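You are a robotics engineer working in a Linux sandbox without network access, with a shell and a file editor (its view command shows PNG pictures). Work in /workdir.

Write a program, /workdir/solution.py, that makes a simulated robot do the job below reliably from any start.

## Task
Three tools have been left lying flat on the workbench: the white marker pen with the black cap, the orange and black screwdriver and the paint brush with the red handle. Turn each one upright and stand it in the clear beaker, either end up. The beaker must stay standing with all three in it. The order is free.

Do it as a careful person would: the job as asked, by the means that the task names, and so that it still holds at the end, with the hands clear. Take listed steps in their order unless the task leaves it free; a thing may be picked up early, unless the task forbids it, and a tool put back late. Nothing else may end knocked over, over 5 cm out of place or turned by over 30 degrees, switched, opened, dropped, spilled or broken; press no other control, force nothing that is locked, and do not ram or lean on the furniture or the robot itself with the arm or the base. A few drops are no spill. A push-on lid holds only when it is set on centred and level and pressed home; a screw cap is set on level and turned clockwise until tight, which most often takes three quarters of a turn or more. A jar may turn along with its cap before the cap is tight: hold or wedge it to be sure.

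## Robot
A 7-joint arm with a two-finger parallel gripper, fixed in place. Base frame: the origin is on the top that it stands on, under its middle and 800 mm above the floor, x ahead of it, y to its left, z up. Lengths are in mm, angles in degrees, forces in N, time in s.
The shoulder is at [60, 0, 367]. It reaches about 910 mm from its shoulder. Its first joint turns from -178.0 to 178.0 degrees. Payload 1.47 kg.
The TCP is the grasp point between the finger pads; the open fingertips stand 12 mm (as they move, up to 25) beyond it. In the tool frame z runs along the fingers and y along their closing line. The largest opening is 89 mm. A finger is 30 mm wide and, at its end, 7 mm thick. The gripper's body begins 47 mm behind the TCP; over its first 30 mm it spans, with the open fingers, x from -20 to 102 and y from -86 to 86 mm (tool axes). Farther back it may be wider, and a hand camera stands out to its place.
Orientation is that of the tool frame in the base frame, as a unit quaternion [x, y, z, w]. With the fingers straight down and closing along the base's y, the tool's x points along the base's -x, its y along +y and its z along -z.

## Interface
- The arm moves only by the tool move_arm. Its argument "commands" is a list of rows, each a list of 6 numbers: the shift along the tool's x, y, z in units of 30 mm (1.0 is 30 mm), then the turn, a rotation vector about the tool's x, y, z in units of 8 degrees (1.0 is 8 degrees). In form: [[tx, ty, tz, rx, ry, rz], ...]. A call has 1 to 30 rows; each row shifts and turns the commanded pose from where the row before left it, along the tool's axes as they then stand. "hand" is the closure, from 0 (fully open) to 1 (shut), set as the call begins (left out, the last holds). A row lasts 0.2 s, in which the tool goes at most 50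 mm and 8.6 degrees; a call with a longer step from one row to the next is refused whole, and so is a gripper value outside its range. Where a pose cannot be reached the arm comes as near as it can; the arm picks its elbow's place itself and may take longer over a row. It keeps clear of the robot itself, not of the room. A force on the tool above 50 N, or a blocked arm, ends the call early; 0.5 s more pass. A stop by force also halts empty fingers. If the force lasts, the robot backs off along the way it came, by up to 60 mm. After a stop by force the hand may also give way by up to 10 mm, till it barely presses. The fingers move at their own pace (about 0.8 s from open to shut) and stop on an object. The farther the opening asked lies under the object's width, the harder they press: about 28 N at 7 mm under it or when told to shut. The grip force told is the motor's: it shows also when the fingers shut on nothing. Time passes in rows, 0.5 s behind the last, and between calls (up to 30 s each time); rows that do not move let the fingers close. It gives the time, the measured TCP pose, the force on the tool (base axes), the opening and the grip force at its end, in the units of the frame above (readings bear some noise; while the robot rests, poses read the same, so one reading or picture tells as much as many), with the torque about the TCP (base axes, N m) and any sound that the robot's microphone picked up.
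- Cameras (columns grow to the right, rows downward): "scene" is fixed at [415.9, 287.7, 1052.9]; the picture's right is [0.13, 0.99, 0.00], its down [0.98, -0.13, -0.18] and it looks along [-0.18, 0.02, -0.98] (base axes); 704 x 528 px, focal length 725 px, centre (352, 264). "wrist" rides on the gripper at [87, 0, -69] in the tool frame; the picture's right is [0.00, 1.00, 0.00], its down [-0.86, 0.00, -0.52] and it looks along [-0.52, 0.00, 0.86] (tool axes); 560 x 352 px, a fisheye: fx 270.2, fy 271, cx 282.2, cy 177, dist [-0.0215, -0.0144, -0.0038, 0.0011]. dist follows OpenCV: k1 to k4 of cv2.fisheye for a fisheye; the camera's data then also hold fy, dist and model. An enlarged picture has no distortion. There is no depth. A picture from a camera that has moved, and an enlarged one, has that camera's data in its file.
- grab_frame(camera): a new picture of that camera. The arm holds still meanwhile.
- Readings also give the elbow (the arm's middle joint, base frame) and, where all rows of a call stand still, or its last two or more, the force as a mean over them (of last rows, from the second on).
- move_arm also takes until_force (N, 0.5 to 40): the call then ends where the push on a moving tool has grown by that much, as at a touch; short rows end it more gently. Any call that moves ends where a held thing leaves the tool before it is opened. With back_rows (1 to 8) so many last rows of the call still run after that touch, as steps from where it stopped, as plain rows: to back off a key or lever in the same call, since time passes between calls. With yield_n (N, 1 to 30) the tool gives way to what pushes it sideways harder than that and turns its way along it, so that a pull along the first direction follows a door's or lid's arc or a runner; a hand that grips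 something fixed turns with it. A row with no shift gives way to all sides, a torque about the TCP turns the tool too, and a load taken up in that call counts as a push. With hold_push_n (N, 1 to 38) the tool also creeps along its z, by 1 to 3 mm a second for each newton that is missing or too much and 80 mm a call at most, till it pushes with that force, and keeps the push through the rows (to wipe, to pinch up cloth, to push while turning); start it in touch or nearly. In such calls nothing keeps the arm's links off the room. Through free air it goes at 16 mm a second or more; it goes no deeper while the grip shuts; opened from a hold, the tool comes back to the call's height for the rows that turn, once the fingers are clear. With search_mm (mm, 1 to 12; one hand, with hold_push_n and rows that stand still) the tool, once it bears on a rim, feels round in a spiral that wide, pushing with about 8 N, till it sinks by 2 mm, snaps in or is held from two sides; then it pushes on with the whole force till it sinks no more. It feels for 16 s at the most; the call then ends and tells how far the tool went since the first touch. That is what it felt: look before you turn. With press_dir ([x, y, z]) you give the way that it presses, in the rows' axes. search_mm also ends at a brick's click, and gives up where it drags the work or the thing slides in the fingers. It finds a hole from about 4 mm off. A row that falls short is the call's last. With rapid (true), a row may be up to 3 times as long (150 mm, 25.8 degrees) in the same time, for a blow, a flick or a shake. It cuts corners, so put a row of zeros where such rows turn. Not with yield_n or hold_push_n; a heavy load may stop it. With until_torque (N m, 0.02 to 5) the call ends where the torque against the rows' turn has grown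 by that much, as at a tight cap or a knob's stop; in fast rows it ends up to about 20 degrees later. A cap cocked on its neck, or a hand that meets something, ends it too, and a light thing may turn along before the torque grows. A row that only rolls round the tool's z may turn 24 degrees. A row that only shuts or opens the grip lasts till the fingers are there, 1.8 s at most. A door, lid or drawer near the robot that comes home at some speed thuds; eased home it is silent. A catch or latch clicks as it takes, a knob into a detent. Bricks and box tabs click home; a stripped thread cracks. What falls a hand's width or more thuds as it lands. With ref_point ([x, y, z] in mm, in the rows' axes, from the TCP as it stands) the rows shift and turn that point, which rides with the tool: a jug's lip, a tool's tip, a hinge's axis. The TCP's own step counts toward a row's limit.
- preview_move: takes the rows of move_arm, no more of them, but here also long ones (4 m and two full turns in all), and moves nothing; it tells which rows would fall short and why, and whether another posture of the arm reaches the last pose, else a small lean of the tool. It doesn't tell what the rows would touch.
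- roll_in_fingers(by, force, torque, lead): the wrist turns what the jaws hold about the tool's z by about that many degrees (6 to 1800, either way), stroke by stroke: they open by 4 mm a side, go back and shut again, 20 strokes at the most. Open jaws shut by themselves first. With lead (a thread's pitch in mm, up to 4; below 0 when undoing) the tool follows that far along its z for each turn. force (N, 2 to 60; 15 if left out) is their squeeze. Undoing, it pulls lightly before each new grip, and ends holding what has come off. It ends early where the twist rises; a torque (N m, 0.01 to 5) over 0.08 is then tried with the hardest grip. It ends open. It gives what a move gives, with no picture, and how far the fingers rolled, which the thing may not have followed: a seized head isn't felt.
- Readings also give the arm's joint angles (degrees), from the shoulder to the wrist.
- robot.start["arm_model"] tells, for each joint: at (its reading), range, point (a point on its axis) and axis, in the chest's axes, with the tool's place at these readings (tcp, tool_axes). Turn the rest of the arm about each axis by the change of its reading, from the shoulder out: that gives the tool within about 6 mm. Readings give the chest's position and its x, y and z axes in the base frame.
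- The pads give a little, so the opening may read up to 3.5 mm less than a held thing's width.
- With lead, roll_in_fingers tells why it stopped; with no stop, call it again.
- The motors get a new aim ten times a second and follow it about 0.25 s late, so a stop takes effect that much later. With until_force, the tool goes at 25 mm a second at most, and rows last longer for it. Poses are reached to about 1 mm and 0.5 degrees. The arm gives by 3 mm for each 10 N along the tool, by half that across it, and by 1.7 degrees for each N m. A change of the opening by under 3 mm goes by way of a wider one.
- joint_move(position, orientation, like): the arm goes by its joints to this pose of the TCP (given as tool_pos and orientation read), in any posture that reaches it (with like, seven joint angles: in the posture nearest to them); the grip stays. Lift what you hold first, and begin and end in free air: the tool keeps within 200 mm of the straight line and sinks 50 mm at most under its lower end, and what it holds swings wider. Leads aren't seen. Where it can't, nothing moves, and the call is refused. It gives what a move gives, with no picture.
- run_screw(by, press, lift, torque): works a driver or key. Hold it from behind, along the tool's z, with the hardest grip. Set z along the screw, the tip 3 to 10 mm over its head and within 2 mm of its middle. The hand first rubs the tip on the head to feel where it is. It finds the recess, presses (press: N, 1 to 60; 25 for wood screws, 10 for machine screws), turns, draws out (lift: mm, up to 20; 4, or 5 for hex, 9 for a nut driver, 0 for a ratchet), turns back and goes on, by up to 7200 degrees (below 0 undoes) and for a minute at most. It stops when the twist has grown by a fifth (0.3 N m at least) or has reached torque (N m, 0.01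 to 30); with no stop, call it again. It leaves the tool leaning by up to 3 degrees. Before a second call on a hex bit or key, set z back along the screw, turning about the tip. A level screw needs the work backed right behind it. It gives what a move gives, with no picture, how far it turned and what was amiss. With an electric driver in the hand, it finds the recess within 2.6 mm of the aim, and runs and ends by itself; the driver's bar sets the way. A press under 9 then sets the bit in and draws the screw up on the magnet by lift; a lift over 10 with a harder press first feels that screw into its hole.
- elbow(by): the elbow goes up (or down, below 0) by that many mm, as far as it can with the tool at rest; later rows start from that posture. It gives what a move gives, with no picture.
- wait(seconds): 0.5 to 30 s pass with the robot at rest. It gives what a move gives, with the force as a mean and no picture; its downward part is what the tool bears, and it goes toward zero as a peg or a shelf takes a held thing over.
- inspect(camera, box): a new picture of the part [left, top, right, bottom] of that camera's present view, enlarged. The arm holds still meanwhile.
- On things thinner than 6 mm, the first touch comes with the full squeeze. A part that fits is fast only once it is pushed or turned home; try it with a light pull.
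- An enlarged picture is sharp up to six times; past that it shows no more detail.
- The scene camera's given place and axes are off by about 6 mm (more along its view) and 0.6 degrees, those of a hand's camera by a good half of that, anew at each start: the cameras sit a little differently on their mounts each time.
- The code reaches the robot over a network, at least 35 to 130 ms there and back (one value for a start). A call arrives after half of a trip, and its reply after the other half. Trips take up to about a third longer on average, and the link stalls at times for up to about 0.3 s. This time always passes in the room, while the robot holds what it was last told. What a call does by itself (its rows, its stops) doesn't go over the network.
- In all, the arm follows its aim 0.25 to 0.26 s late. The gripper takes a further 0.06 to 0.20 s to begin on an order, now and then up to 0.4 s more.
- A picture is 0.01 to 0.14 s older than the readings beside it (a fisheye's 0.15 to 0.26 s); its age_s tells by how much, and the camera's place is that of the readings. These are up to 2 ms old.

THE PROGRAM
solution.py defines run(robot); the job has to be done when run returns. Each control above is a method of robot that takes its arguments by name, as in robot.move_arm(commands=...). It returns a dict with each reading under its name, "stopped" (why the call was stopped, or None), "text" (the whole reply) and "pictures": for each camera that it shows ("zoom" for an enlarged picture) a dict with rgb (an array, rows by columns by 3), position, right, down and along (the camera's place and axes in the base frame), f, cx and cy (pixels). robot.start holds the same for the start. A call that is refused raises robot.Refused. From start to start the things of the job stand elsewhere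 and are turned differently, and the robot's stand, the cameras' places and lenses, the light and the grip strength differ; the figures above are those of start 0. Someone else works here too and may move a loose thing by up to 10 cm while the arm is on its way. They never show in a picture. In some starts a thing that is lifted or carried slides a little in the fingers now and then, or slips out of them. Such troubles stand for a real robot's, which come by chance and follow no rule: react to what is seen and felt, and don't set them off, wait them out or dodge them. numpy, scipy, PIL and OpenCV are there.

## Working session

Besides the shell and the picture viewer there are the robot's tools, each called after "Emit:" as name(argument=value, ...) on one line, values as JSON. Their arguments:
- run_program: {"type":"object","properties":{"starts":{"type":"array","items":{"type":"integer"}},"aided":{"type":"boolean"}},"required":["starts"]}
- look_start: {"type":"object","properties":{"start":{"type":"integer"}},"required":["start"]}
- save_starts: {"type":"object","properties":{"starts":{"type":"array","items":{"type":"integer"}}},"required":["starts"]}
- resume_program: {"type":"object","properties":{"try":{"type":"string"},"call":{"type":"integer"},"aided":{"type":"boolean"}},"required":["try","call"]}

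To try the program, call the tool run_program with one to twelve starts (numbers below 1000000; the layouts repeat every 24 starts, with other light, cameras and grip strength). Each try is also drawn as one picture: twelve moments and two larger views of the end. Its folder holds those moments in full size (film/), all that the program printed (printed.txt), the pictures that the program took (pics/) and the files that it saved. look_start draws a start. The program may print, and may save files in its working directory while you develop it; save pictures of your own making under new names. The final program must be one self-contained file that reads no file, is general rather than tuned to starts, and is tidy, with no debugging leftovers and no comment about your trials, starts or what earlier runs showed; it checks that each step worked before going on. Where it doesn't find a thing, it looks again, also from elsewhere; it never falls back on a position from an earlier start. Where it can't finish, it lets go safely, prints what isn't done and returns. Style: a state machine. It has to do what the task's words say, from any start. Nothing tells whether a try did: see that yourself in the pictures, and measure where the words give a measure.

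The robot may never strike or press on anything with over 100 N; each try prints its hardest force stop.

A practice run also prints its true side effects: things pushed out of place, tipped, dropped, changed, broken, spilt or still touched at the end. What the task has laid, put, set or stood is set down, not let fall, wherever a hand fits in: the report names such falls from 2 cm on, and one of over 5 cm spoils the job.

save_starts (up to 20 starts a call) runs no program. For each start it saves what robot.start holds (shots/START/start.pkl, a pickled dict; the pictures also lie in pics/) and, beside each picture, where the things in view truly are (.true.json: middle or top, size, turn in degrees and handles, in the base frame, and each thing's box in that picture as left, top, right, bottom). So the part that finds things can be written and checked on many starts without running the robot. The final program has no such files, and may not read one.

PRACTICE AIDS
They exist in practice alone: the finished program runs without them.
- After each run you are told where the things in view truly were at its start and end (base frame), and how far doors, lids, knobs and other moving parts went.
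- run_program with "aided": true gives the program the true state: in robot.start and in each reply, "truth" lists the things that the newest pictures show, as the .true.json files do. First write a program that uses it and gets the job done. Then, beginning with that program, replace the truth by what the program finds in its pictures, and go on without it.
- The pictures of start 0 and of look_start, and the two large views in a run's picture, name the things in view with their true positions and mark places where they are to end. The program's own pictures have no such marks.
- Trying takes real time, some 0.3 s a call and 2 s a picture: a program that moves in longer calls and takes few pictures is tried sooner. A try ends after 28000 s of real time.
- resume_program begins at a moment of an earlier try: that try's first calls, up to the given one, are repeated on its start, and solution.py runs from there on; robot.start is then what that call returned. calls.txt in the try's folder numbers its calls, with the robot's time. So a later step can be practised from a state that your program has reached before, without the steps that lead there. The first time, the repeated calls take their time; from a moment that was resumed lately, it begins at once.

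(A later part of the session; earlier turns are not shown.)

```bash
cd /workdir; cat src/00_head.py src/10_vision.py
```

```text
"""Stand the screwdriver, the marker pen and the paint brush in the clear beaker.

Lengths are in mm and angles in degrees. A pose is a position and a 3x3 matrix of axes.
A tool's own frame has its origin at the foot (the end that goes down into the beaker),
x along the tool and y across its width, which is the line the fingers close on.
"""
from collections import Counter, namedtuple

import cv2
import numpy as np
from scipy import ndimage
from scipy.optimize import least_squares
from scipy.spatial.transform import Rotation, Slerp

UP = np.array([0.0, 0.0, 1.0])
RED, ORANGE, DARK, LIGHT, LINE = range(5)    # what marks an edge; LINE is a thin dark line

Pose = namedtuple("Pose", "p R")

# parts: (colour, rings); a ring is (distance from the foot, half width, half thickness).
# rest: height of the axis when lying.  grip: where it is held to be stood up.
# balance: where it is held to be laid down elsewhere.
Tool = namedtuple("Tool", "name length rest grip balance parts")

SCREWDRIVER = Tool("screwdriver", 204.0, 15.3, 137.0, (58.0, 88.0, 125.0, 32.0), (
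    (ORANGE, ((0, 4, 4), (1.5, 8, 8), (4, 11.7, 11.5), (9, 15.2, 14.7), (16, 16.3, 15.5))),
    (DARK, ((16, 16.3, 15.5), (55, 16.3, 15.5), (68, 14.5, 14), (80, 12.3, 12.3))),
    (ORANGE, ((80, 12.3, 12.3), (98, 12.7, 12.7), (102, 11.3, 11.3), (104.5, 8, 8))),
    (None, ((104.5, 2.9, 2.9), (190, 2.9, 2.9))),
    (DARK, ((190, 2.9, 2.9), (199, 2.9, 2.9), (204, 1, 1)))))
MARKER = Tool("marker pen", 135.0, 8.3, 118.0, (72.0, 95.0), (
    (DARK, ((0, 5.5, 5.5), (1, 7, 7), (3, 8.2, 8.2), (44.5, 8.2, 8.2))),
    (LIGHT, ((44.5, 8.2, 8.2), (133.5, 8.2, 8.2), (135, 7, 7)))))
BRUSH = Tool("paint brush", 220.0, 8.5, 146.0, (146.0, 78.0, 33.0), (
    (RED, ((0, 3, 2), (2, 7.5, 4.5), (7, 12, 7), (16, 14.3, 8), (33, 15.2, 8.5), (55, 12.7, 8),
           (72, 10, 7), (82, 9.7, 7), (92, 11.7, 7), (110, 19.5, 7.5), (127, 23.7, 8))),
    (None, ((127, 25.3, 8.5), (164, 25.3, 8.5))),
    (DARK, ((164, 25.3, 7.5), (219, 25.7, 7)))))
TOOLS = (SCREWDRIVER, MARKER, BRUSH)    # in the order in which they go in

RIM_RADIUS = 33.8    # middle of the dark bead round the beaker's mouth
RIM_HEIGHT = 93.5
RING_RADIUS = 24.6   # middle of the dark ring in its floor
RING_HEIGHT = 0.5
BORE_RADIUS = 30.8   # the room inside the beaker
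FLOOR_HEIGHT = 3.5


# ---------------------------------------------------------------- geometry

def unit(v):
    v = np.asarray(v, float)
    return v / np.linalg.norm(v, axis=-1, keepdims=True)


def heading(angle):
    """The level unit vector(s) at this angle from the base's x."""
    a = np.radians(angle)
    return np.stack([np.cos(a), np.sin(a), np.zeros_like(a)], -1)


def bearing(v):
    return np.degrees(np.arctan2(v[..., 1], v[..., 0]))


def rotation(vector):
    return Rotation.from_rotvec(vector, degrees=True).as_matrix()


def angle_between(R0, R1):
    return np.degrees(Rotation.from_matrix(R0.T @ R1).magnitude())


def compose(a, b):
    return Pose(a.p + a.R @ b.p, a.R @ b.R)


def inverse(a):
    return Pose(-a.R.T @ a.p, a.R.T)


def shifted(pose, by):
    return Pose(pose.p + by, pose.R)


def along(pose, distance):
    """The point on a tool's axis at this distance from its foot."""
    return pose.p + np.multiply.outer(distance, pose.R[:, 0])


def displacement(tool, a, b):
    """How far the tool's ends lie apart in two poses."""
    ends = np.array([0, tool.length])
    return np.linalg.norm(along(a, ends) - along(b, ends), axis=1).max()


def lying(tool, middle, angle):
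    axis = heading(angle)
    foot = np.array([middle[0], middle[1], tool.rest]) - axis * tool.length / 2
    return Pose(foot, np.column_stack([axis, np.cross(UP, axis), UP]))


def standing(foot, mouth, side):
    """A tool's pose(s) about the beaker's centre, with its axis through these points (x, y) of the floor
    and of the mouth, and its z toward the angle `side`, from where the hand holds it."""
    foot, mouth = np.insert(foot, 2, FLOOR_HEIGHT, -1), np.insert(mouth, 2, RIM_HEIGHT, -1)
    x = unit(mouth - foot)
    y = unit(np.cross(heading(side), x))
    return Pose(foot, np.stack([x, y, np.cross(x, y)], -1))


def at_mouth(pose):
    """Where (x, y) a standing tool's axis passes the height of the rim."""
    return along(pose, (RIM_HEIGHT - pose.p[2]) / pose.R[2, 0])[:2]


def half_width(tool, distance, thickness=False):
    rings = np.vstack([rings for _, rings in tool.parts])
    return np.interp(distance, rings[:, 0], rings[:, 2 if thickness else 1])


# ---------------------------------------------------------------- pictures

SURE, LIKELY = 0.62, 0.42    # qualities of a fit: a find anywhere, and a find where the thing was expected


class View:
    """A picture, its camera, and a map of how strongly each colour shows in it."""

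    def __init__(self, picture, correction=None):
        self.picture = picture
        axes = np.column_stack([picture["right"], picture["down"], picture["along"]])
        self.nominal = Pose(np.array(picture["position"], float), axes)
        self.camera = self.nominal if correction is None else compose(self.nominal, correction)
        self.rgb = picture["rgb"].astype(np.float32)
        red, green, blue = cv2.GaussianBlur(self.rgb, (0, 0), 0.7).transpose(2, 0, 1)
        grey = (red + green + blue) / 3
        level = grey / max(np.percentile(grey, 85), 60)
        hue = (green - blue) / np.maximum(red - blue, 10)
        warmth = np.clip(((red - np.minimum(green, blue)) / (red + 25) - 0.14) / 0.3, 0, 1)
        orange = np.clip((hue - 0.22) / 0.1, 0, 1)
        self.maps = np.dstack([
            warmth * (1 - orange),
            warmth * orange * np.clip((0.72 - hue) / 0.1, 0, 1),
            np.clip((0.6 - np.maximum(red, green) / np.maximum(grey, 1) * level) / 0.35, 0, 1),
            np.log(level + 0.1)]).astype(np.float32)

    def project(self, points, camera=None):
        camera, lens = camera or self.camera, self.picture
        x, y, z = np.moveaxis((points - camera.p) @ camera.R, -1, 0)
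        if lens.get("model") == "fisheye":
            radius = np.hypot(x, y) + 1e-9
            off = np.minimum(np.arctan2(radius, z), 1.4)
            scale = off * (1 + sum(k * off ** (2 * i + 2) for i, k in enumerate(lens["dist"]))) / radius
        else:
            scale = 1 / np.maximum(z, 1e-3)
        return np.stack([lens["cx"] + lens["f"] * scale * x,
                         lens["cy"] + lens.get("fy", lens["f"]) * scale * y], -1) - 0.5

    def shows(self, pixels):
        height, width = self.rgb.shape[:2]
        return ((pixels >= 0) & (pixels <= [width - 1, height - 1])).all(-1)

    def sees(self, points, blockers=()):
        """Which points are in the picture and not behind one of these sets of spheres."""
        seen = self.shows(self.project(points))
        distance = np.linalg.norm(points - self.camera.p, axis=1, keepdims=True)
        for centres, radii in blockers:
            offsets = centres - self.camera.p
            depth = (points - self.camera.p) @ offsets.T / distance
            seen &= ~(((offsets ** 2).sum(1) - depth ** 2 < radii ** 2) & (depth > 0) & (depth < distance)).any(1)
        return seen

    def sample(self, pixels, image=None):
        pixels = np.clip(pixels, -10, 5000).astype(np.float32)
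        return cv2.remap(self.maps if image is None else image, pixels[..., 0], pixels[..., 1],
                         cv2.INTER_LINEAR, borderMode=cv2.BORDER_REPLICATE)

    def aim(self):
        """The point of the bench plane in the middle of the picture."""
        lens = self.picture
        height, width = self.rgb.shape[:2]
        ray = self.camera.R @ [width / 2 - lens["cx"], height / 2 - lens["cy"], lens["f"]]
        return self.camera.p - ray * self.camera.p[2] / min(ray[2], -1e-3)


def level_grid(middle, reach, step, height):
    offsets = np.arange(-reach, reach + step / 2, step)
    x, y = np.meshgrid(middle[0] + offsets, middle[1] + offsets, indexing="ij")
    return np.dstack([x, y, np.full_like(x, height)])


def peaks(score, spacing, count):
    """Indices of the highest local maxima."""
    tops = np.argwhere((score == ndimage.maximum_filter(score, spacing)) & (score > 0.02))
    return [tuple(i) for i in tops[np.argsort(-score[tuple(tops.T)])][:count]]


def outline(tool, pose, eye):
    """Points, outward directions and colours of a tool's visible edges, in its own frame."""
    eye = pose.R.T @ (eye - pose.p)
    side = unit(np.cross([1.0, 0, 0], eye))
    angles = np.radians(np.arange(0, 360, 7.5))
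    edges = []
    for colour, rings in tool.parts:
        if colour is None:
            continue
        rings = np.array(rings, float)
        first, last = rings[0, 0], rings[-1, 0]
        s = np.union1d(rings[:, 0], np.linspace(first, last, int((last - first) / 3) + 1))
        a, b = np.interp(s, rings[:, 0], rings[:, 1]), np.interp(s, rings[:, 0], rings[:, 2])
        skin = np.dstack(np.broadcast_arrays(s[:, None], np.outer(a, np.cos(angles)), np.outer(b, np.sin(angles))))
        rays = unit(skin - eye)
        across, slope = rays @ side, np.gradient(a, s)
        for i in np.flatnonzero((s > first + 2) & (s < last - 2) & (np.abs(slope) < 0.7)):
            for sign in (-1, 1):
                edges.append((skin[i, np.argmax(sign * across[i])], sign * side - [slope[i], 0, 0], colour))
        for ring, sign in ((0, -1), (-1, 1)):
            neighbour = half_width(tool, s[ring] + sign * 0.5)
            covered = 0 < s[ring] < tool.length - 2 and neighbour > 0.7 * a[ring]
            if covered:
                usable = np.zeros(across.shape, bool)
                usable[ring] = skin[ring, :, 1:] @ eye[1:] > 0
            else:
                usable = np.repeat((np.abs(s - s[ring]) < 10)[:, None], len(angles), 1)
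            span = np.abs(across[usable]).max()
            for share in np.linspace(-0.6, 0.6, 3 if a[ring] < 3 else 7):
                near = usable & (np.abs(across - share * span) < 0.1 * span)
                if near.any():
                    edges.append((skin[near][np.argmax(sign * rays[near][:, 0])], [sign, 0, 0], colour))
    points, normals, colours = zip(*edges)
    return np.array(points), unit(normals), np.array(colours)


def contrast(inner, middle, outer, colours):
    """How well samples across an edge fit its kind; 1 is a clear edge."""
    step = np.where(colours == LIGHT, np.abs(inner - outer) / 0.12, (inner - outer) / 0.6)
    return np.where(colours == LINE, (np.minimum(inner, outer) - middle) / 0.25, step)


def search_edges(view, points, normals, colours, reach):
    """Looks along each normal for its edge.

    Gives the pixels found, the normals in the picture (mm per pixel) and each edge's strength (0 to 1).
    """
    pixels = view.project(points)
    per_mm = view.project(points + 0.1 * normals) * 10 - pixels * 10
    size = np.linalg.norm(per_mm, axis=1) + 1e-6
    step = max(0.15, 0.4 / np.median(size))
    span = int(round(max(1.2, 1.5 / np.median(size)) / step))
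    count = int(reach / step) + 1
    offsets = np.arange(-count - 3 * span, count + 3 * span + 1) * step
    lines = view.sample(pixels[:, None] + offsets[:, None] * per_mm[:, None])
    profile = lines[np.arange(len(points)), :, np.minimum(colours, LIGHT)]
    profile = ndimage.gaussian_filter1d(profile, span * (0.7 if colours[0] == LINE else 0.5), axis=1)
    at = np.arange(3 * span, len(offsets) - 3 * span)
    apart = int(2.6 * span) if colours[0] == LINE else span
    response = contrast(profile[:, at - apart], profile[:, at], profile[:, at + apart], colours[:, None])
    best = np.argmax((response * (1 - 0.3 * (offsets[at] / (count * step)) ** 2))[:, 1:-1], 1) + 1
    before, peak, after = (response[np.arange(len(points)), best + by] for by in (-1, 0, 1))
    between = np.clip((after - before) / np.maximum(4 * peak - 2 * before - 2 * after, 1e-6), -1, 1)
    distance = offsets[at][best] + between * step
    return pixels + distance[:, None] * per_mm, per_mm / size[:, None] ** 2, np.clip(peak, 0, 1)


def misfit(view, points, found, camera=None):
    """How far (mm) these points lie from the edges found for them."""
    pixels, normals, _ = found
    return ((view.project(points, camera) - pixels) * normals).sum(1)


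def soften(errors, scale):
    """Residuals that make least squares give little weight to outliers."""
    return np.sign(errors) * np.sqrt(np.log1p((errors / scale) ** 2))


def fit_tool(views, tool, pose, spread, pivot=0.0, reaches=(8, 4, 2), upto=np.inf, blockers=()):
    """Moves the tool's model onto its edges in the pictures. Gives the pose and how well it fits (0 to 1).

    spread: the uncertainty of the first pose as shifts along and turns about the tool's axes (0: fixed),
    turning about the point `pivot` on its axis. Only edges nearer to the foot than `upto` count.
    """
    spread = np.array(spread, float)
    free = spread > 0
    centre = np.array([pivot, 0, 0])

    def moved(change):
        full = np.zeros(6)
        full[free] = change
        R = rotation(full[3:])
        return compose(pose, Pose(full[:3] + centre - R @ centre, R))

    def errors(change):
        now = moved(change)
        return np.concatenate([misfit(view, now.p + points @ now.R.T, found) for view, points, _, found in edges])

    change = np.zeros(free.sum())
    for reach in reaches:
        now, edges = moved(change), []
        for view in views:
            points, normals, colours = outline(tool, now, view.camera.p)
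            keep = (points[:, 0] < upto) & view.sees(now.p + points @ now.R.T, blockers)
            if keep.sum() >= 10:
                points, normals, colours = points[keep], normals[keep], colours[keep]
                edges.append((view, points, colours,
                              search_edges(view, now.p + points @ now.R.T, normals @ now.R.T, colours, reach)))
        if not edges:
            return pose, 0.0
        strength = np.concatenate([found[2] for *_, found in edges])
        change = least_squares(lambda c: np.r_[strength * soften(errors(c), reach / 3), c / spread[free]],
                               change, max_nfev=12).x
    colours = np.concatenate([colours for _, _, colours, _ in edges])
    good = strength * (np.abs(errors(change)) < 1.8)
    return moved(change), float(np.mean([good[colours == c].mean() ** 0.5 for c in set(colours)]) ** 2)


def find_lying(view, tool, middle, reach):
    """Likely poses of a tool lying within reach of a point, best first, each with its quality."""
    step = 2.5
    grid = level_grid(middle, reach + tool.length / 2, step, tool.rest)
    pixels = view.project(grid)
    maps = view.sample(pixels) * view.shows(pixels)[..., None]
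    cells = level_grid((0, 0), step * np.ceil(tool.length / 2 / step + 4), step, 0)
    colours = {colour for colour, _ in tool.parts} - {None, LIGHT}
    best, turned = np.zeros(grid.shape[:2], np.float32), np.zeros(grid.shape[:2])
    for angle in range(0, 360, 6):
        s, off = cells @ heading(angle) + tool.length / 2, np.abs(cells @ heading(angle + 90))
        body = off < half_width(tool, s)
        scores = []
        for colour in colours:
            inside = body & np.any([(s > r[0][0]) & (s < r[-1][0]) for c, r in tool.parts if c == colour], 0)
            around = ndimage.binary_dilation(inside, iterations=3) & ~inside
            scores.append(cv2.filter2D(maps[..., colour], -1, inside / inside.sum() - around / around.sum()))
        score = np.min(scores, 0)
        turned[score > best], best = angle, np.maximum(best, score)
    found = []
    for index in peaks(best, 9, 12 if len(colours) == 1 else 4):
        if best[index] < 0.2:
            break
        start = lying(tool, grid[index], turned[index])
        guesses = [start]
        if len(colours) == 1:
            cap = along(start, 22.0)
            guesses = [lying(tool, cap + heading(turned[index] + by) * (tool.length / 2 - 22), turned[index] + by)
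                       for by in (-6, 0, 6, 174, 180, 186)]
        found.append(max((fit_tool([view], tool, guess, (20, 20, 0, 0, 0, 20), tool.length / 2, (6, 3))
                          for guess in guesses), key=lambda fit: fit[1]))
    return sorted(found, key=lambda fit: -fit[1])


def beaker_edges(view, centre, reach, blockers=()):
    """The visible points of the beaker's rim and floor ring, about its centre, and the lines found near them."""
    angles = np.r_[np.arange(0, 360, 4.0), np.arange(0, 360, 6.0)]
    on_rim = (np.arange(len(angles)) < 90)[:, None]
    points = np.where(on_rim, RIM_RADIUS * heading(angles) + RIM_HEIGHT * UP,
                      RING_RADIUS * heading(angles) + RING_HEIGHT * UP)
    seen = view.sees(centre + points, blockers)
    if seen.sum() < 30:
        return None
    points = points[seen]
    normals = unit(np.cross(heading(angles[seen] + 90), centre + points - view.camera.p))
    return points, search_edges(view, centre + points, normals, np.full(len(points), LINE), reach)


def fit_beaker(views, centre, reaches=(6, 3, 2), blockers=()):
    """Moves the beaker's model onto its dark rings in the pictures. Gives its centre and how well it fits."""
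    def errors(place):
        return np.concatenate([misfit(view, np.r_[place, 0] + points, found) for view, (points, found) in edges])

    for reach in reaches:
        edges = [(view, seen) for view in views if (seen := beaker_edges(view, centre, reach, blockers))]
        if not edges:
            return centre, 0.0
        strength = np.concatenate([found[2] for _, (_, found) in edges])
        centre = np.r_[least_squares(lambda c: strength * soften(errors(c), reach / 3), centre[:2], max_nfev=12).x, 0]
    return centre, float(np.mean(strength * (np.abs(errors(centre[:2])) < 1.5)))


def find_beaker(view, middle, reach, blockers=()):
    """Likely centres of the beaker within reach of a point, best first, each with its quality."""
    step = 1.25
    grid = level_grid(middle, reach + 40, step, RIM_HEIGHT)
    pixels = view.project(grid)
    light = view.sample(pixels, cv2.GaussianBlur(view.maps[..., LIGHT], (0, 0), 0.6))
    lines = cv2.morphologyEx(light, cv2.MORPH_BLACKHAT, cv2.getStructuringElement(cv2.MORPH_ELLIPSE, (7, 7)))
    lines = np.clip(lines / 0.3, 0, 1) * view.shows(pixels).astype(np.float32)
    off = np.abs(np.linalg.norm(level_grid((0, 0), 45, step, 0), axis=2) - RIM_RADIUS)
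    on, beside = off < 1.3, (off > 3) & (off < 7)
    score = cv2.filter2D(lines, -1, on / on.sum() - beside / beside.sum())
    return sorted((fit_beaker([view], grid[index] * [1, 1, 0], (3, 2), blockers) for index in peaks(score, 15, 5)), key=lambda fit: -fit[1])
```

```bash
cd /workdir; cat src/15_eyes.py src/20_bench.py src/30_arm.py
```

```text
def find_standing(views, tool, beaker, expected):
    """A tool's pose about the centre of the beaker that it stands in, and its quality."""
    wall = BORE_RADIUS - half_width(tool, 33.0, thickness=True)
    ring = heading(np.arange(0, 360, 30.0))[:, :2]
    guesses = [standing(foot, mouth, bearing(expected.R[:, 2]))
               for foot in (np.zeros(2), *(0.9 * wall * ring)) for mouth in wall * ring]

    def fit(guess):
        pose, quality = fit_tool(views, tool, shifted(guess, beaker), (1.5, 8, 8, 15 * (tool is BRUSH), 8, 8),
                                 0.0, (5, 3, 2), tool.length - 20 * (tool is SCREWDRIVER))
        pose = shifted(pose, -beaker)
        inside = max(np.linalg.norm(pose.p[:2]), np.linalg.norm(at_mouth(pose))) < wall + 6
        return pose, quality * inside

    def likeness(guess):
        pose, strength = shifted(guess, beaker), []
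        for view in views:
            points, normals, colours = outline(tool, pose, view.camera.p)
            strength.append(search_edges(view, pose.p + points @ pose.R.T, normals @ pose.R.T, colours, 4)[2].mean())
        return np.mean(strength)

    best = fit(expected)
    if best[1] < SURE:
        best = max([best] + [fit(guess) for guess in sorted(guesses, key=likeness)[-5:]], key=lambda fit: fit[1])
    return best


def plain_side(view, centre):
    """1 if the room beside the bench is to the left of the picture's middle as seen from `centre`, else -1."""
    edges = np.hypot(*np.gradient(cv2.GaussianBlur(view.maps[..., LIGHT], (0, 0), 1.5))) > 0.02

    def busy(sense):
        angles = bearing(view.aim() - centre) + sense * np.arange(10, 70, 0.5)
        pixels = view.project(centre + np.arange(300, 750, 5.0)[:, None, None] * heading(angles))
        shown = view.shows(pixels)
        return view.sample(pixels, edges.astype(np.float32))[shown].mean() if shown.any() else 1.0

    return min((1, -1), key=busy)


class Eyes:
    """The two cameras, each with the correction that has been found for its mounting."""

    def __init__(self, robot):
        self.robot = robot
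        self.scene_shift = np.zeros(3)
        self.wrist_correction = None

    def scene(self):
        view = View(self.robot.grab_frame(camera="scene")["pictures"]["scene"])
        view.camera = shifted(view.camera, self.scene_shift)
        return view

    def wide(self):
        return View(self.robot.grab_frame(camera="wrist")["pictures"]["wrist"], self.wrist_correction)

    def close(self):
        return View(self.robot.inspect(camera="wrist", box=[110, 5, 450, 345])["pictures"]["zoom"],
                    self.wrist_correction)

    def calibrate(self, views, centres):
        """Finds the wrist camera's mounting from views of the rim. Gives the beaker's centre, or None."""
        found = [search_edges(view, rim_points(centre), RIM_NORMALS, None, 2.5) for view, centre in zip(views, centres)]

        def errors(x):
            correction = Pose(x[2:5], rotation(x[5:]))
            return np.concatenate([misfit(view, rim_points(x), edges, compose(view.nominal, correction))
                                   for view, edges in zip(views, found)])

        strength = np.concatenate([edges[2] for edges in found])
        x, spread = np.r_[np.mean(centres, 0)[:2], np.zeros(6)], np.repeat([3.0, 0.25], 3)
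        for scale in (4, 1):
            x = least_squares(lambda x: np.r_[strength * soften(errors(x), scale), x[2:] / spread], x).x
        if np.linalg.norm(x[2:5]) > 12 or np.average(np.abs(errors(x)) < 1.2, weights=strength) < 0.7:
            return None
        self.wrist_correction = Pose(x[2:5], rotation(x[5:]))
        return np.r_[x[:2], 0.0]


class BenchMap:
    """Where the bench is bare and where other things stand on it, as seen in one picture.

    `known` are the outlines of the job's own things as (points, radii); they count as bare bench.
    """
    STEP = 3.0
    CLUTTER_HEIGHT = 62.0

    def __init__(self, view, known):
        self.grid = level_grid((100, 0), 900, self.STEP, 0.0)
        self.origin = self.grid[0, 0, :2]
        pixels = view.project(self.grid)
        seen = view.shows(pixels)
        colour = np.log(view.sample(pixels, cv2.GaussianBlur(view.rgb, (0, 0), 1.0)) + 15)
        slope = np.hypot(ndimage.sobel(colour, 0), ndimage.sobel(colour, 1)).max(2) / 32
        smooth = ndimage.binary_opening((slope < 0.025) & seen)

        covered = np.zeros(view.rgb.shape[:2], np.uint8)
        for points, radii in known:
            depth = (points - view.camera.p) @ view.camera.R[:, 2]
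            for pixel, size in zip(view.project(points), (radii + 12) * view.picture["f"] / depth):
                cv2.circle(covered, tuple(np.rint(pixel).astype(int).tolist()), int(size), 1, -1)
        covered = (view.sample(pixels, covered) > 0) & seen
        border = ndimage.binary_dilation(covered, iterations=4) & smooth & ~covered

        regions, count = ndimage.label(smooth & ~covered)
        labels = np.arange(count + 1)
        light = colour.mean(2)
        level = np.percentile(light[border], 60) if border.any() else np.inf
        beside = np.bincount(regions[border & (light > level - 0.3)], minlength=count + 1)
        bright = ndimage.mean(light, regions, labels) > level - 0.35
        bench = ((beside > 15) & bright & (labels > 0))[regions]
        floor = ((np.bincount(regions.ravel()) * self.STEP ** 2 > 60000) & ~bright & (labels > 0))[regions]
        floor = ndimage.binary_closing(floor, iterations=8) & ~bench
        nearest = ndimage.distance_transform_edt(~(bench | floor), return_distances=False, return_indices=True)
        bare = bench | covered & bench[tuple(nearest)]
        self.bare = bare | ndimage.binary_fill_holes(bare) & (light > level - 0.35) & ~ndimage.binary_opening(
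            ~bare, iterations=4)
        strange = (colour.min(2) < level - 0.7) & seen & ~(self.bare | floor | covered)
        self.clutter = ndimage.binary_opening(strange, iterations=2)
        self.room = ndimage.distance_transform_edt(self.bare) * self.STEP
        self.to_clutter = ndimage.distance_transform_edt(~self.clutter) * self.STEP

    def look_up(self, field, points):
        cells = np.clip(np.rint((points[..., :2] - self.origin) / self.STEP).astype(int), 0, len(field) - 1)
        return field[cells[..., 0], cells[..., 1]]


def tool_balls(tool, pose):
    """A row of spheres that covers a tool: centres and radii."""
    s = np.linspace(8, tool.length - 6, int(tool.length / 16))
    return along(pose, s), half_width(tool, s) + 1


def beaker_balls(centre):
    heights = np.linspace(0, RIM_HEIGHT, 6)
    return centre + np.outer(heights, UP), np.full(len(heights), RIM_RADIUS + 4)


# ---------------------------------------------------------------- the arm

CAMERA = np.array([87.0, 0.0, -69.0])    # the wrist camera's place in the hand's frame
CAMERA_LEAN = 31.0                       # the hand's lean at which that camera looks straight down
FULL_OPENING = 89.0


def finger_reach(opening):
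    """How far the fingertips stand beyond the TCP."""
    return float(np.interp(opening, (0, 22, 44, 67, 89), (25.4, 25.3, 23.7, 19.5, 12.0)))


def hand_axes(direction, lean):
    """Fingers down, closing across `direction`, the wrist leaning that way and the camera on the other side."""
    sin, cos = np.sin(np.radians(lean)), np.cos(np.radians(lean))
    x, z = sin * UP - cos * direction, -cos * UP - sin * direction
    return np.column_stack([x, np.cross(z, x), z])


def hand_balls(opening):
    """Spheres (x, y, z, radius) that cover the hand, its camera and the last link."""
    half = opening / 2
    middle = [(*CAMERA, 24), (70, 0, -95, 12), (50, 0, -120, 12), (0, 0, -65, 24), (0, 0, -125, 42),
              (0, 0, -165, 45), (0, 0, -205, 48), (0, 0, -247, 52), (0, 0, -275, 48)]
    side = np.array([(0, 35, -65, 24), (0, 25, -95, 32), (0, half / 2 + 42, -45, 20), (0, half + 14, -25, 17),
                     (0, half + 5, -3, 12), (8, half + 3, 16, 6), (-8, half + 3, 16, 6)])
    return np.vstack([middle, side, side * [1, -1, 1, 1]])


class Kinematics:
    """Forward and inverse kinematics for many postures at once, with the elbow kept up."""
    LOW = np.array([-165, -90, -175, 10, -130, 10, -170])
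    HIGH = np.array([165, 100, 175, 175, 130, 165, 170])

    def __init__(self, start):
        model, chest = start["arm_model"], np.array(start["chest position"], float)
        self.at = np.array(model["at"], float)
        self.axes = unit(model["axis"])
        self.points = np.array(model["point"], float) + chest
        self.tcp = Pose(np.array(model["tcp"], float) + chest, np.array(model["tool_axes"], float).T)
        self.shoulder = self.points[0] * [1, 1, 0]

    def forward(self, q):
        """The hand's poses, and a point on each joint's axis and that axis."""
        R, shift = np.tile(np.eye(3), (len(q), 1, 1)), np.zeros((len(q), 3))
        points, axes = [], []
        for point, axis, change in zip(self.points, self.axes, (q - self.at).T):
            points.append(R @ point + shift)
            axes.append(R @ axis)
            R = R @ rotation(np.outer(change, axis))
            shift = points[-1] - R @ point
        return Pose(R @ self.tcp.p + shift, R @ self.tcp.R), np.stack(points, 1), np.stack(axes, 1)

    def solve(self, poses):
        """Postures for these poses, and how many degrees each stays inside the easy range (below 0: not)."""
        p, R = np.array([pose.p for pose in poses]), np.array([pose.R for pose in poses])
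        q = np.tile([0.0, 10, 0, 100, 0, 80, 0], (len(p), 1))
        q[:, 0] = bearing(p - 250 * R[:, :, 2] - self.shoulder)
        twist = self.forward(q)[0].R.transpose(0, 2, 1) @ R
        q[:, 6] = np.degrees(np.arctan2(twist[:, 1, 0] - twist[:, 0, 1], twist[:, 0, 0] + twist[:, 1, 1]))
        free = [0, 1, 3, 4, 5, 6]
        for _ in range(22):
            hand, points, axes = self.forward(q)
            error = np.hstack([(p - hand.p) / 300, Rotation.from_matrix(R @ hand.R.transpose(0, 2, 1)).as_rotvec()])
            J = np.concatenate([np.cross(axes, hand.p[:, None] - points) / 300, axes], 2)[:, free]
            step = np.linalg.solve(J @ J.transpose(0, 2, 1) + 1e-3 * np.eye(6), J @ error[..., None])[..., 0]
            q[:, free] += np.degrees(step / np.maximum(1, np.abs(step).max(1, keepdims=True) / 0.4))
        q = (q + 180) % 360 - 180
        margin = np.minimum(q - self.LOW, self.HIGH - q).min(1)
        return q, np.where(np.linalg.norm(error, axis=1) < 0.002, margin, -180)


class Surroundings:
    """What the arm must keep clear of: its own stand, the bench, the clutter on it and the job's things."""
    PLATE_MIDDLE, PLATE_HALF = np.array([0, 45, 0]), np.array([140, 175, 100])
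    POSTS = ((60, 0, 72, 430), (-95, 175, 35, 1500))    # x, y, radius, top: the arm's foot and the camera's pole

    def __init__(self, kinematics, bench=None, beaker=None, things=()):
        self.kinematics, self.bench, self.things = kinematics, bench, list(things)
        self.posts = self.POSTS + (() if beaker is None else ((*beaker[:2], RIM_RADIUS + 4, RIM_HEIGHT + 2),))

    def balls(self, q, opening, load=None):
        """Centres and radii of spheres that cover the hand, the forearm and the load, for each posture."""
        hand, points, axes = self.kinematics.forward(q)
        riding = hand_balls(opening) if load is None else np.vstack([hand_balls(opening), np.column_stack(load)])
        wrist, forearm, pin = points[:, 5], axes[:, 4], axes[:, 5]
        arm = np.stack([wrist, wrist + 65 * pin, wrist - 65 * pin, wrist - 100 * forearm, wrist - 200 * forearm], 1)
        centres = hand.p[:, None] + riding[:, :3] @ hand.R.transpose(0, 2, 1)
        return np.concatenate([centres, arm], 1), np.r_[riding[:, 3], 55, 50, 50, 60, 60]

    def clearance(self, q, opening, load=None, on_bench=False):
        """The least gap for each posture. With on_bench, the fingers and the load may touch the bench."""
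        centres, radii = self.balls(q, opening, load)
        x, y, z = np.moveaxis(centres, 2, 0)
        gaps = [np.linalg.norm(np.maximum(np.abs(centres - self.PLATE_MIDDLE) - self.PLATE_HALF, 0), axis=2)]
        gaps += [np.hypot(np.maximum(np.hypot(x - px, y - py) - radius, 0), np.maximum(z - top, 0))
                 for px, py, radius, top in self.posts]
        gaps += [(np.linalg.norm(centres[:, :, None] - points, axis=3) - sizes).min(2) for points, sizes in self.things]
        if self.bench is not None:
            gaps.append(np.hypot(self.bench.look_up(self.bench.to_clutter, centres),
                                 np.maximum(z - self.bench.CLUTTER_HEIGHT, 0)))
        if not on_bench:
            gaps.append(z)
        return (np.min(gaps, 0) - radii).min(1)

    def rate(self, plans, opening, load=None, on_bench=False):
        """For lists of poses that are run through in turn: the least joint margin and the least gap of each."""
        q, margin = self.kinematics.solve([pose for plan in plans for pose in plan])
        gap = self.clearance(q, opening, load, on_bench)
        jump = np.abs(np.diff(q.reshape(len(plans), -1, 7), axis=1)).max((1, 2), initial=0)
        return np.where(jump < 90, margin.reshape(len(plans), -1).min(1), -180), gap.reshape(len(plans), -1).min(1)

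    def route(self, start, goal, opening, load=None):
        """Postures on a clear way between two postures, raised at the shoulder as far as needed; or None."""
        raised = np.array([0.0, -1, 0, 0, 0, 0, 0])
        ends = self.clearance(np.array([start, goal]), opening, load)
        middle = (start + goal) / 2
        vias = [[]] + [[middle + by * raised] for by in (6, 12, 20, 30)]
        vias += [[start + a * raised, goal + b * raised]
                 for a, b in ((12, 0), (0, 12), (12, 12), (25, 0), (0, 25), (25, 25), (40, 40))]
        for wanted in (25, 10):
            for via in vias:
                corners = [start, *via, goal]
                path = np.vstack([np.linspace(a, b, int(np.abs(b - a).max() / 2) + 2)
                                  for a, b in zip(corners, corners[1:])])
                off = [np.abs(path - end).max(1) for end in (start, goal)]
                needed = np.min([end - 3 + 0.7 * away for end, away in zip(ends, off)], 0)
                if (self.clearance(path, opening, load) >= np.minimum(needed, wanted)).all():
                    return path
        return None


class Blocked(Exception):
    """The arm did not get where it was sent."""


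class Dropped(Exception):
    """The tool has left the fingers."""


class Arm:
    """The robot's calls, in terms of poses in the base frame."""

    def __init__(self, robot):
        self.robot, self.reading = robot, robot.start
        self.kinematics = Kinematics(robot.start)
        self.least_width = None    # while a tool is held: the opening under which it is gone

    @property
    def pose(self):
        return Pose(np.array(self.reading["tool_pos"], float),
                    Rotation.from_quat(self.reading["orientation"]).as_matrix())

    @property
    def posture(self):
        return np.array(self.reading["joint angles"], float)

    @property
    def opening(self):
        return self.reading["gripper_width"]

    def _take(self, reading):
        self.reading = reading
        gone = "left" in (reading.get("stopped") or "")
        if self.least_width is not None and (gone or self.opening < self.least_width):
            self.least_width = None
            raise Dropped(reading["stopped"] or "the fingers have closed on nothing")
        return reading.get("stopped")

    def _rows(self, poses, step, turn):
        """Rows through these poses, in steps of about equal size."""
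        poses = [self.pose, *poses]
        p, R = np.array([pose.p for pose in poses]), Rotation.from_matrix([pose.R for pose in poses])
        effort = np.maximum(np.linalg.norm(np.diff(p, axis=0), axis=1) / step,
                            np.degrees((R[:-1].inv() * R[1:]).magnitude()) / turn)
        clock = np.r_[0, np.cumsum(effort + 1e-6)]
        ticks = np.linspace(0, clock[-1], int(clock[-1]) + 2)
        p, R = np.column_stack([np.interp(ticks, clock, c) for c in p.T]), Slerp(clock, R)(ticks)
        return np.hstack([R[:-1].inv().apply(np.diff(p, axis=0)) / 30,
                          (R[:-1].inv() * R[1:]).as_rotvec(degrees=True) / 8]).tolist()

    def follow(self, poses, step=35.0, turn=7.0, opening=None, touch=None):
        """Runs through the poses. With `touch` (N) it may end early at a touch, and tells whether it did."""
        options = {} if opening is None else {"hand": float(np.clip(1 - opening / FULL_OPENING, 0, 1))}
        if touch is not None:
            options["until_force"] = touch
        rows = self._rows(poses, step, turn)
        for first in range(0, len(rows), 30):
            stopped = self._take(self.robot.move_arm(commands=rows[first:first + 30], **options))
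            if stopped and touch is not None:
                return True
            if stopped:
                raise Blocked(stopped)
        if np.linalg.norm(self.pose.p - poses[-1].p) > 12 or angle_between(self.pose.R, poses[-1].R) > 4:
            raise Blocked("the arm fell short")
        return False

    def settle(self, pose):
        """Takes out what error a move has left."""
        for _ in range(3):
            if np.linalg.norm(self.pose.p - pose.p) < 0.6 and angle_between(self.pose.R, pose.R) < 0.3:
                return
            self.follow([pose], 10, 3)

    def travel(self, goal, surroundings, opening=None, load=None, step=45.0, turn=8.0):
        """Goes to a pose in free air by a clear way."""
        (here, there), (_, margin) = self.kinematics.solve([self.pose, goal])
        if margin < -4:
            raise Blocked("out of reach")
        path = surroundings.route(self.posture, there, max(self.opening, opening or 0), load)
        if path is None:
            raise Blocked("no clear way")
        hands = self.kinematics.forward(path)[0]
        self.follow([Pose(p, R) for p, R in zip(hands.p[1:-1], hands.R[1:-1])] + [goal], step, turn, opening)
        if np.abs(self.posture - there).max() > 25 and load is None:
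            self.swing(goal, there)

    def swing(self, goal, posture):
        """Goes by the joints, which also puts the elbow where it is wanted."""
        stopped = self._take(self.robot.joint_move(
            position=goal.p.tolist(), orientation=Rotation.from_matrix(goal.R).as_quat().tolist(),
            like=posture.tolist()))
        if stopped:
            raise Blocked(stopped)

    def rest(self):
        self._take(self.robot.wait(seconds=0.5))

    def set_fingers(self, opening):
        self.least_width = None
        self.follow([self.pose], opening=opening)
```

```bash
cd /workdir; cat src/40_plans.py src/45_beaker.py
```

```text
# ---------------------------------------------------------------- plans

# at: distance from the foot.  lean: of the wrist, along the tool and away from the camera.  roll: about the tool.
# flipped: the camera is on the side of the tool's top, not of its foot.
Grasp = namedtuple("Grasp", "at lean roll flipped")
LOOK_HEIGHT = 115.0


def grip_width(tool, at):
    return 2 * half_width(tool, at)


def open_width(tool, at):
    return min(grip_width(tool, at) + 22, 72.0)


def pad_depth(tool, grasp):
    """How far the pads' lowest corner can reach under the tool's axis and stay just off the bench."""
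    roll = np.radians(abs(grasp.roll))
    return min((tool.rest - 1.3 - (open_width(tool, grasp.at) / 2 + 6) * np.sin(roll)) / np.cos(roll), 12.0)


def grasp_pose(tool, pose, grasp):
    """The hand's pose with the pads round a lying tool."""
    direction = pose.R[:, 0] * (-1 if grasp.flipped else 1)
    roll = rotation(pose.R[:, 0] * grasp.roll)
    R = roll @ hand_axes(direction, grasp.lean)
    depth, slope = pad_depth(tool, grasp), np.tan(np.radians(grasp.lean)) + 1e-9
    ahead = np.clip(depth * (1 / slope - slope) / 2, -14, 14)
    corner = along(pose, grasp.at) + ahead * direction - depth * roll @ UP
    return Pose(corner - R @ [-15 * np.sign(slope), 0, finger_reach(grip_width(tool, grasp.at))], R)


def descent(hand):
    """The poses by which the hand comes down to a grasp, or goes up from it in reverse."""
    return [shifted(hand, height * UP) for height in (LOOK_HEIGHT, 70, 30, 0)]


def rate_grasps(tool, poses, grasps, surroundings):
    """Joint margins and gaps, by pose and grasp."""
    plans = [descent(grasp_pose(tool, pose, grasp)) for pose in poses for grasp in grasps]
    opening = max(open_width(tool, grasp.at) for grasp in grasps)
    margin, gap = surroundings.rate(plans, opening, on_bench=True)
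    return margin.reshape(len(poses), -1), gap.reshape(len(poses), -1)


def raising_grasps(tool, leans=(42, 36, 30, 25)):
    """The grasps from which a tool can be stood up, the best first."""
    grasps = [Grasp(tool.grip, lean, roll, False) for lean in leans for roll in (0, -5, 5, -12, 12, -19, 19)]
    return sorted((grasp for grasp in grasps if pad_depth(tool, grasp) > 4.5),
                  key=lambda grasp: abs(grasp.roll) / 2 - grasp.lean)


def plan_raising(tool, pose, surroundings, least_gap=12):
    """A grasp from which the tool can be stood up, or None."""
    grasps = raising_grasps(tool)
    (margin,), (gap,) = rate_grasps(tool, [pose], grasps, surroundings)
    easy = (margin > 4) & (gap > least_gap)
    return grasps[np.argmax(easy)] if easy.any() else None


def free_spots(tool, surroundings, count=150):
    """Poses in which the tool would lie well clear on bare bench, the roomiest first."""
    bench = surroundings.bench
    middles = bench.grid[::6, ::6][bench.room[::6, ::6] > 40]
    distance = np.linalg.norm(middles - surroundings.kinematics.shoulder, axis=1)
    middles = middles[(distance > 300) & (distance < 680)]
    angles = np.arange(0, 360, 15.0)
    s = np.linspace(0, tool.length, 9)
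    points = middles[:, None, None] + (s - tool.length / 2)[:, None] * heading(angles)[:, None]
    room = bench.look_up(bench.room, points)
    for x, y, radius, _ in surroundings.posts:
        room = np.minimum(room, np.hypot(points[..., 0] - x, points[..., 1] - y) - radius - 15)
    for centres, radii in surroundings.things:
        room = np.minimum(room, (np.linalg.norm(points[..., None, :2] - centres[:, :2], axis=-1) - radii).min(-1))
    room = (room - half_width(tool, s)).min(2)
    ranked = np.argsort(-room.ravel())[:int((room > 12).sum())]
    spread = ranked[np.unique((np.linspace(0, 1, count) ** 2 * (len(ranked) - 1)).astype(int))] if len(ranked) else []
    return [(lying(tool, middles[i // len(angles)], angles[i % len(angles)]), room.flat[i]) for i in spread]


def plan_relaying(tool, pose, surroundings):
    """A grasp and a new place for a tool that cannot be stood up from where it lies, or None."""
    grasps, merit = [], []
    for rank, at in enumerate(tool.balance):
        some = [Grasp(at, lean, roll, flipped) for flipped in (False, True)
                for lean in (-38, -25, -12, 0, 12, 25, 38) for roll in (-15, -7, 0, 7, 15)]
        some = [grasp for grasp in some if pad_depth(tool, grasp) > 3.5]
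        (margin,), (gap,) = rate_grasps(tool, [pose], some, surroundings)
        cost = [abs(grasp.lean) / 5 + abs(grasp.roll) / 3 + 6 * rank for grasp in some]
        grasps += some
        merit += list(np.where((margin > -2) & (gap > -3), np.minimum(margin, 15) + np.minimum(gap, 20) - cost, -np.inf))
    merit = np.array(merit)
    usable = [i for i in np.argsort(-merit)[:16] if np.isfinite(merit[i])]
    spots = free_spots(tool, surroundings)
    if not usable or not spots:
        return None
    places, room = zip(*spots)
    next_margin, next_gap = rate_grasps(tool, places, raising_grasps(tool, (40,)), surroundings)
    ease = np.where((next_margin > 6) & (next_gap > 18),
                    np.minimum(next_margin, 20) / 2 + np.minimum(next_gap, 40) / 2, -np.inf).max(1)
    ease += np.minimum(room, 55) - [np.linalg.norm(along(place, tool.length / 2) - along(pose, tool.length / 2)) / 30
                                    + angle_between(place.R, pose.R) / 20 for place in places]
    good = [i for i in np.argsort(-ease)[:24] if np.isfinite(ease[i])]
    if not good:
        return None
    put_margin, put_gap = rate_grasps(tool, [places[i] for i in good], [grasps[i] for i in usable], surroundings)
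    total = np.where((put_margin > 3) & (put_gap > 12), ease[good][:, None] + merit[usable], -np.inf)
    place, grasp = np.unravel_index(np.argmax(total), total.shape)
    return (grasps[usable[grasp]], places[good[place]]) if np.isfinite(total.max()) else None


def camera_at(point, angle, lean=CAMERA_LEAN):
    """The hand's pose with its camera at this point. With less lean, the view swings from down toward `angle`."""
    R = hand_axes(heading(angle), lean)
    return Pose(point - R @ CAMERA, R)


def watching(beaker, side):
    """The hand's pose for a view into the beaker from that side."""
    return camera_at(beaker + 225 * heading(side) + 190 * UP, side + 180, -30)


# ---------------------------------------------------------------- room in the beaker

def swept_section(tool, distance):
    """Half width and half thickness, where the part that goes into the beaker counts as thick as it gets."""
    thickest = np.where(distance < RIM_HEIGHT, 33.0, distance)
    return half_width(tool, thickest), half_width(tool, thickest, thickness=True)


def room_in_beaker(tool, poses, contents):
    """The gaps to the wall and the contents of a tool standing in these poses: the least, and that at the mouth."""
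    s = np.r_[np.linspace(8, 92, 6), np.arange(104, tool.length, 14.0)]
    width, radii = swept_section(tool, s)
    across = np.outer([-1, 1], width - radii)
    local = np.column_stack([np.tile(s, 2), across.ravel(), np.zeros(across.size)])
    centres, radii = poses.p[..., None, :] + local @ np.swapaxes(poses.R, -1, -2), np.tile(radii, 2)
    gaps = np.where(local[:, 0] < RIM_HEIGHT, BORE_RADIUS - np.linalg.norm(centres[..., :2], axis=-1), np.inf)
    for other, pose in contents.items():
        nearest = np.clip((centres - pose.p) @ pose.R[:, 0], 0, other.length)
        size = swept_section(other, nearest - 10)[0]
        gaps = np.minimum(gaps, np.linalg.norm(centres - along(pose, nearest), axis=-1) - size)
    gaps = gaps - radii
    return gaps.min(-1), gaps[..., np.abs(local[:, 0] - RIM_HEIGHT) < 20].min(-1)


def roomiest_lines(tool, contents, sides):
    """For each side, the line (x, y at the floor; x, y at the mouth) with most room for the tool, and its merit."""
    random = np.random.default_rng(0)
    lines = np.tile(random.uniform(-24, 24, (len(sides), 300, 2)), 2)
    for scatter in (8, 5, 3, 1.5, 0.7, 0):
        least, mouth = room_in_beaker(tool, standing(lines[..., :2], lines[..., 2:], sides[:, None]), contents)
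        merit = least + mouth / 2 - np.linalg.norm(lines[..., :2] - lines[..., 2:], axis=-1) / 20
        best = np.take_along_axis(lines, np.argsort(-merit)[:, :15, None], 1)
        lines = np.concatenate([best, np.repeat(best, 19, 1) + random.normal(0, scatter, (len(sides), 285, 4))], 1)
    return best[:, 0], merit.max(1)


def ways_to_rest(tool, line, side, contents):
    """Ways (lists of lines) from the line of entry to a steady lean that leaves room for the next tool."""
    foot, mouth = line[:2], line[2:]
    wall = BORE_RADIUS - swept_section(tool, np.array(50.0))[1] - 0.5

    def fits(trial):
        return room_in_beaker(tool, standing(trial[:2], trial[2:], side), contents)[0] > 0

    if not contents:
        away = -heading(side)[:2]
        return [[np.r_[(wall - 9) * away, wall * away]]]
    if tool is not MARKER:
        leaning = [np.r_[share * foot, wall * unit(mouth)] for share in np.linspace(0.4, 1, 13)]
        return [[next(filter(fits, leaning), line)]]
    ways = []
    for sense in (1, -1):
        way = [line]
        for turn in np.arange(0, 150, 4.0):
            trial = (wall - 0.5) * heading(bearing(mouth) + sense * np.array([max(turn - 38, 0), turn]))[:, :2].ravel()
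            if turn > 20 and not fits(trial):
                break
            way.append(trial)
        ways.append(way[::-1][::4][::-1])
    return ways


Insertion = namedtuple("Insertion", "side line way")


def hand_for(line, side, beaker, held, height=0.0):
    """The hand's pose with the held tool on this line, drawn up along it by `height`."""
    pose = standing(line[:2], line[2:], side)
    return compose(Pose(beaker + along(pose, height), pose.R), inverse(held))


def plan_insertion(tool, held, beaker, contents, surroundings, sides):
    """The side, line and way to rest that suit both the beaker's contents and the arm, or None."""
    lines, merits = roomiest_lines(tool, contents, sides if tool is BRUSH else sides[:1])
    lines, merits = np.resize(lines, (len(sides), 4)), np.resize(merits, len(sides))
    options, plans, scores = [], [], []
    for side, line, merit in zip(sides, lines, merits):
        for way in ways_to_rest(tool, line, side, contents):
            rest = hand_for(way[-1], side, beaker, held)
            options.append(Insertion(side, line, way))
            plans.append([hand_for(line, side, beaker, held, height) for height in (110, 55, 0)]
                         + [rest, shifted(rest, 80 * heading(side))])
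            scores.append(3 * merit + len(way) / 2)
    margin, gap = surroundings.rate(plans, grip_width(tool, tool.grip) + 8)
    scores += np.minimum(margin, 25) / 3 + np.minimum(gap, 8)
    if not contents:    # the later tools come from about the same side, and lower
        around = [[shifted(hand_for(np.zeros(4), side + by, beaker, held), -10 * UP) for by in (-45, -20, 0, 20, 45)]
                  for side in sides]
        later_margin, later_gap = surroundings.rate(around, 30)
        scores += np.clip(later_margin, -20, 25) / 2 + np.minimum(later_gap, 12) / 2
    scores = np.where((margin > 2) & (gap > -9), scores, -np.inf)
    return options[np.argmax(scores)] if np.isfinite(scores.max()) else None
```

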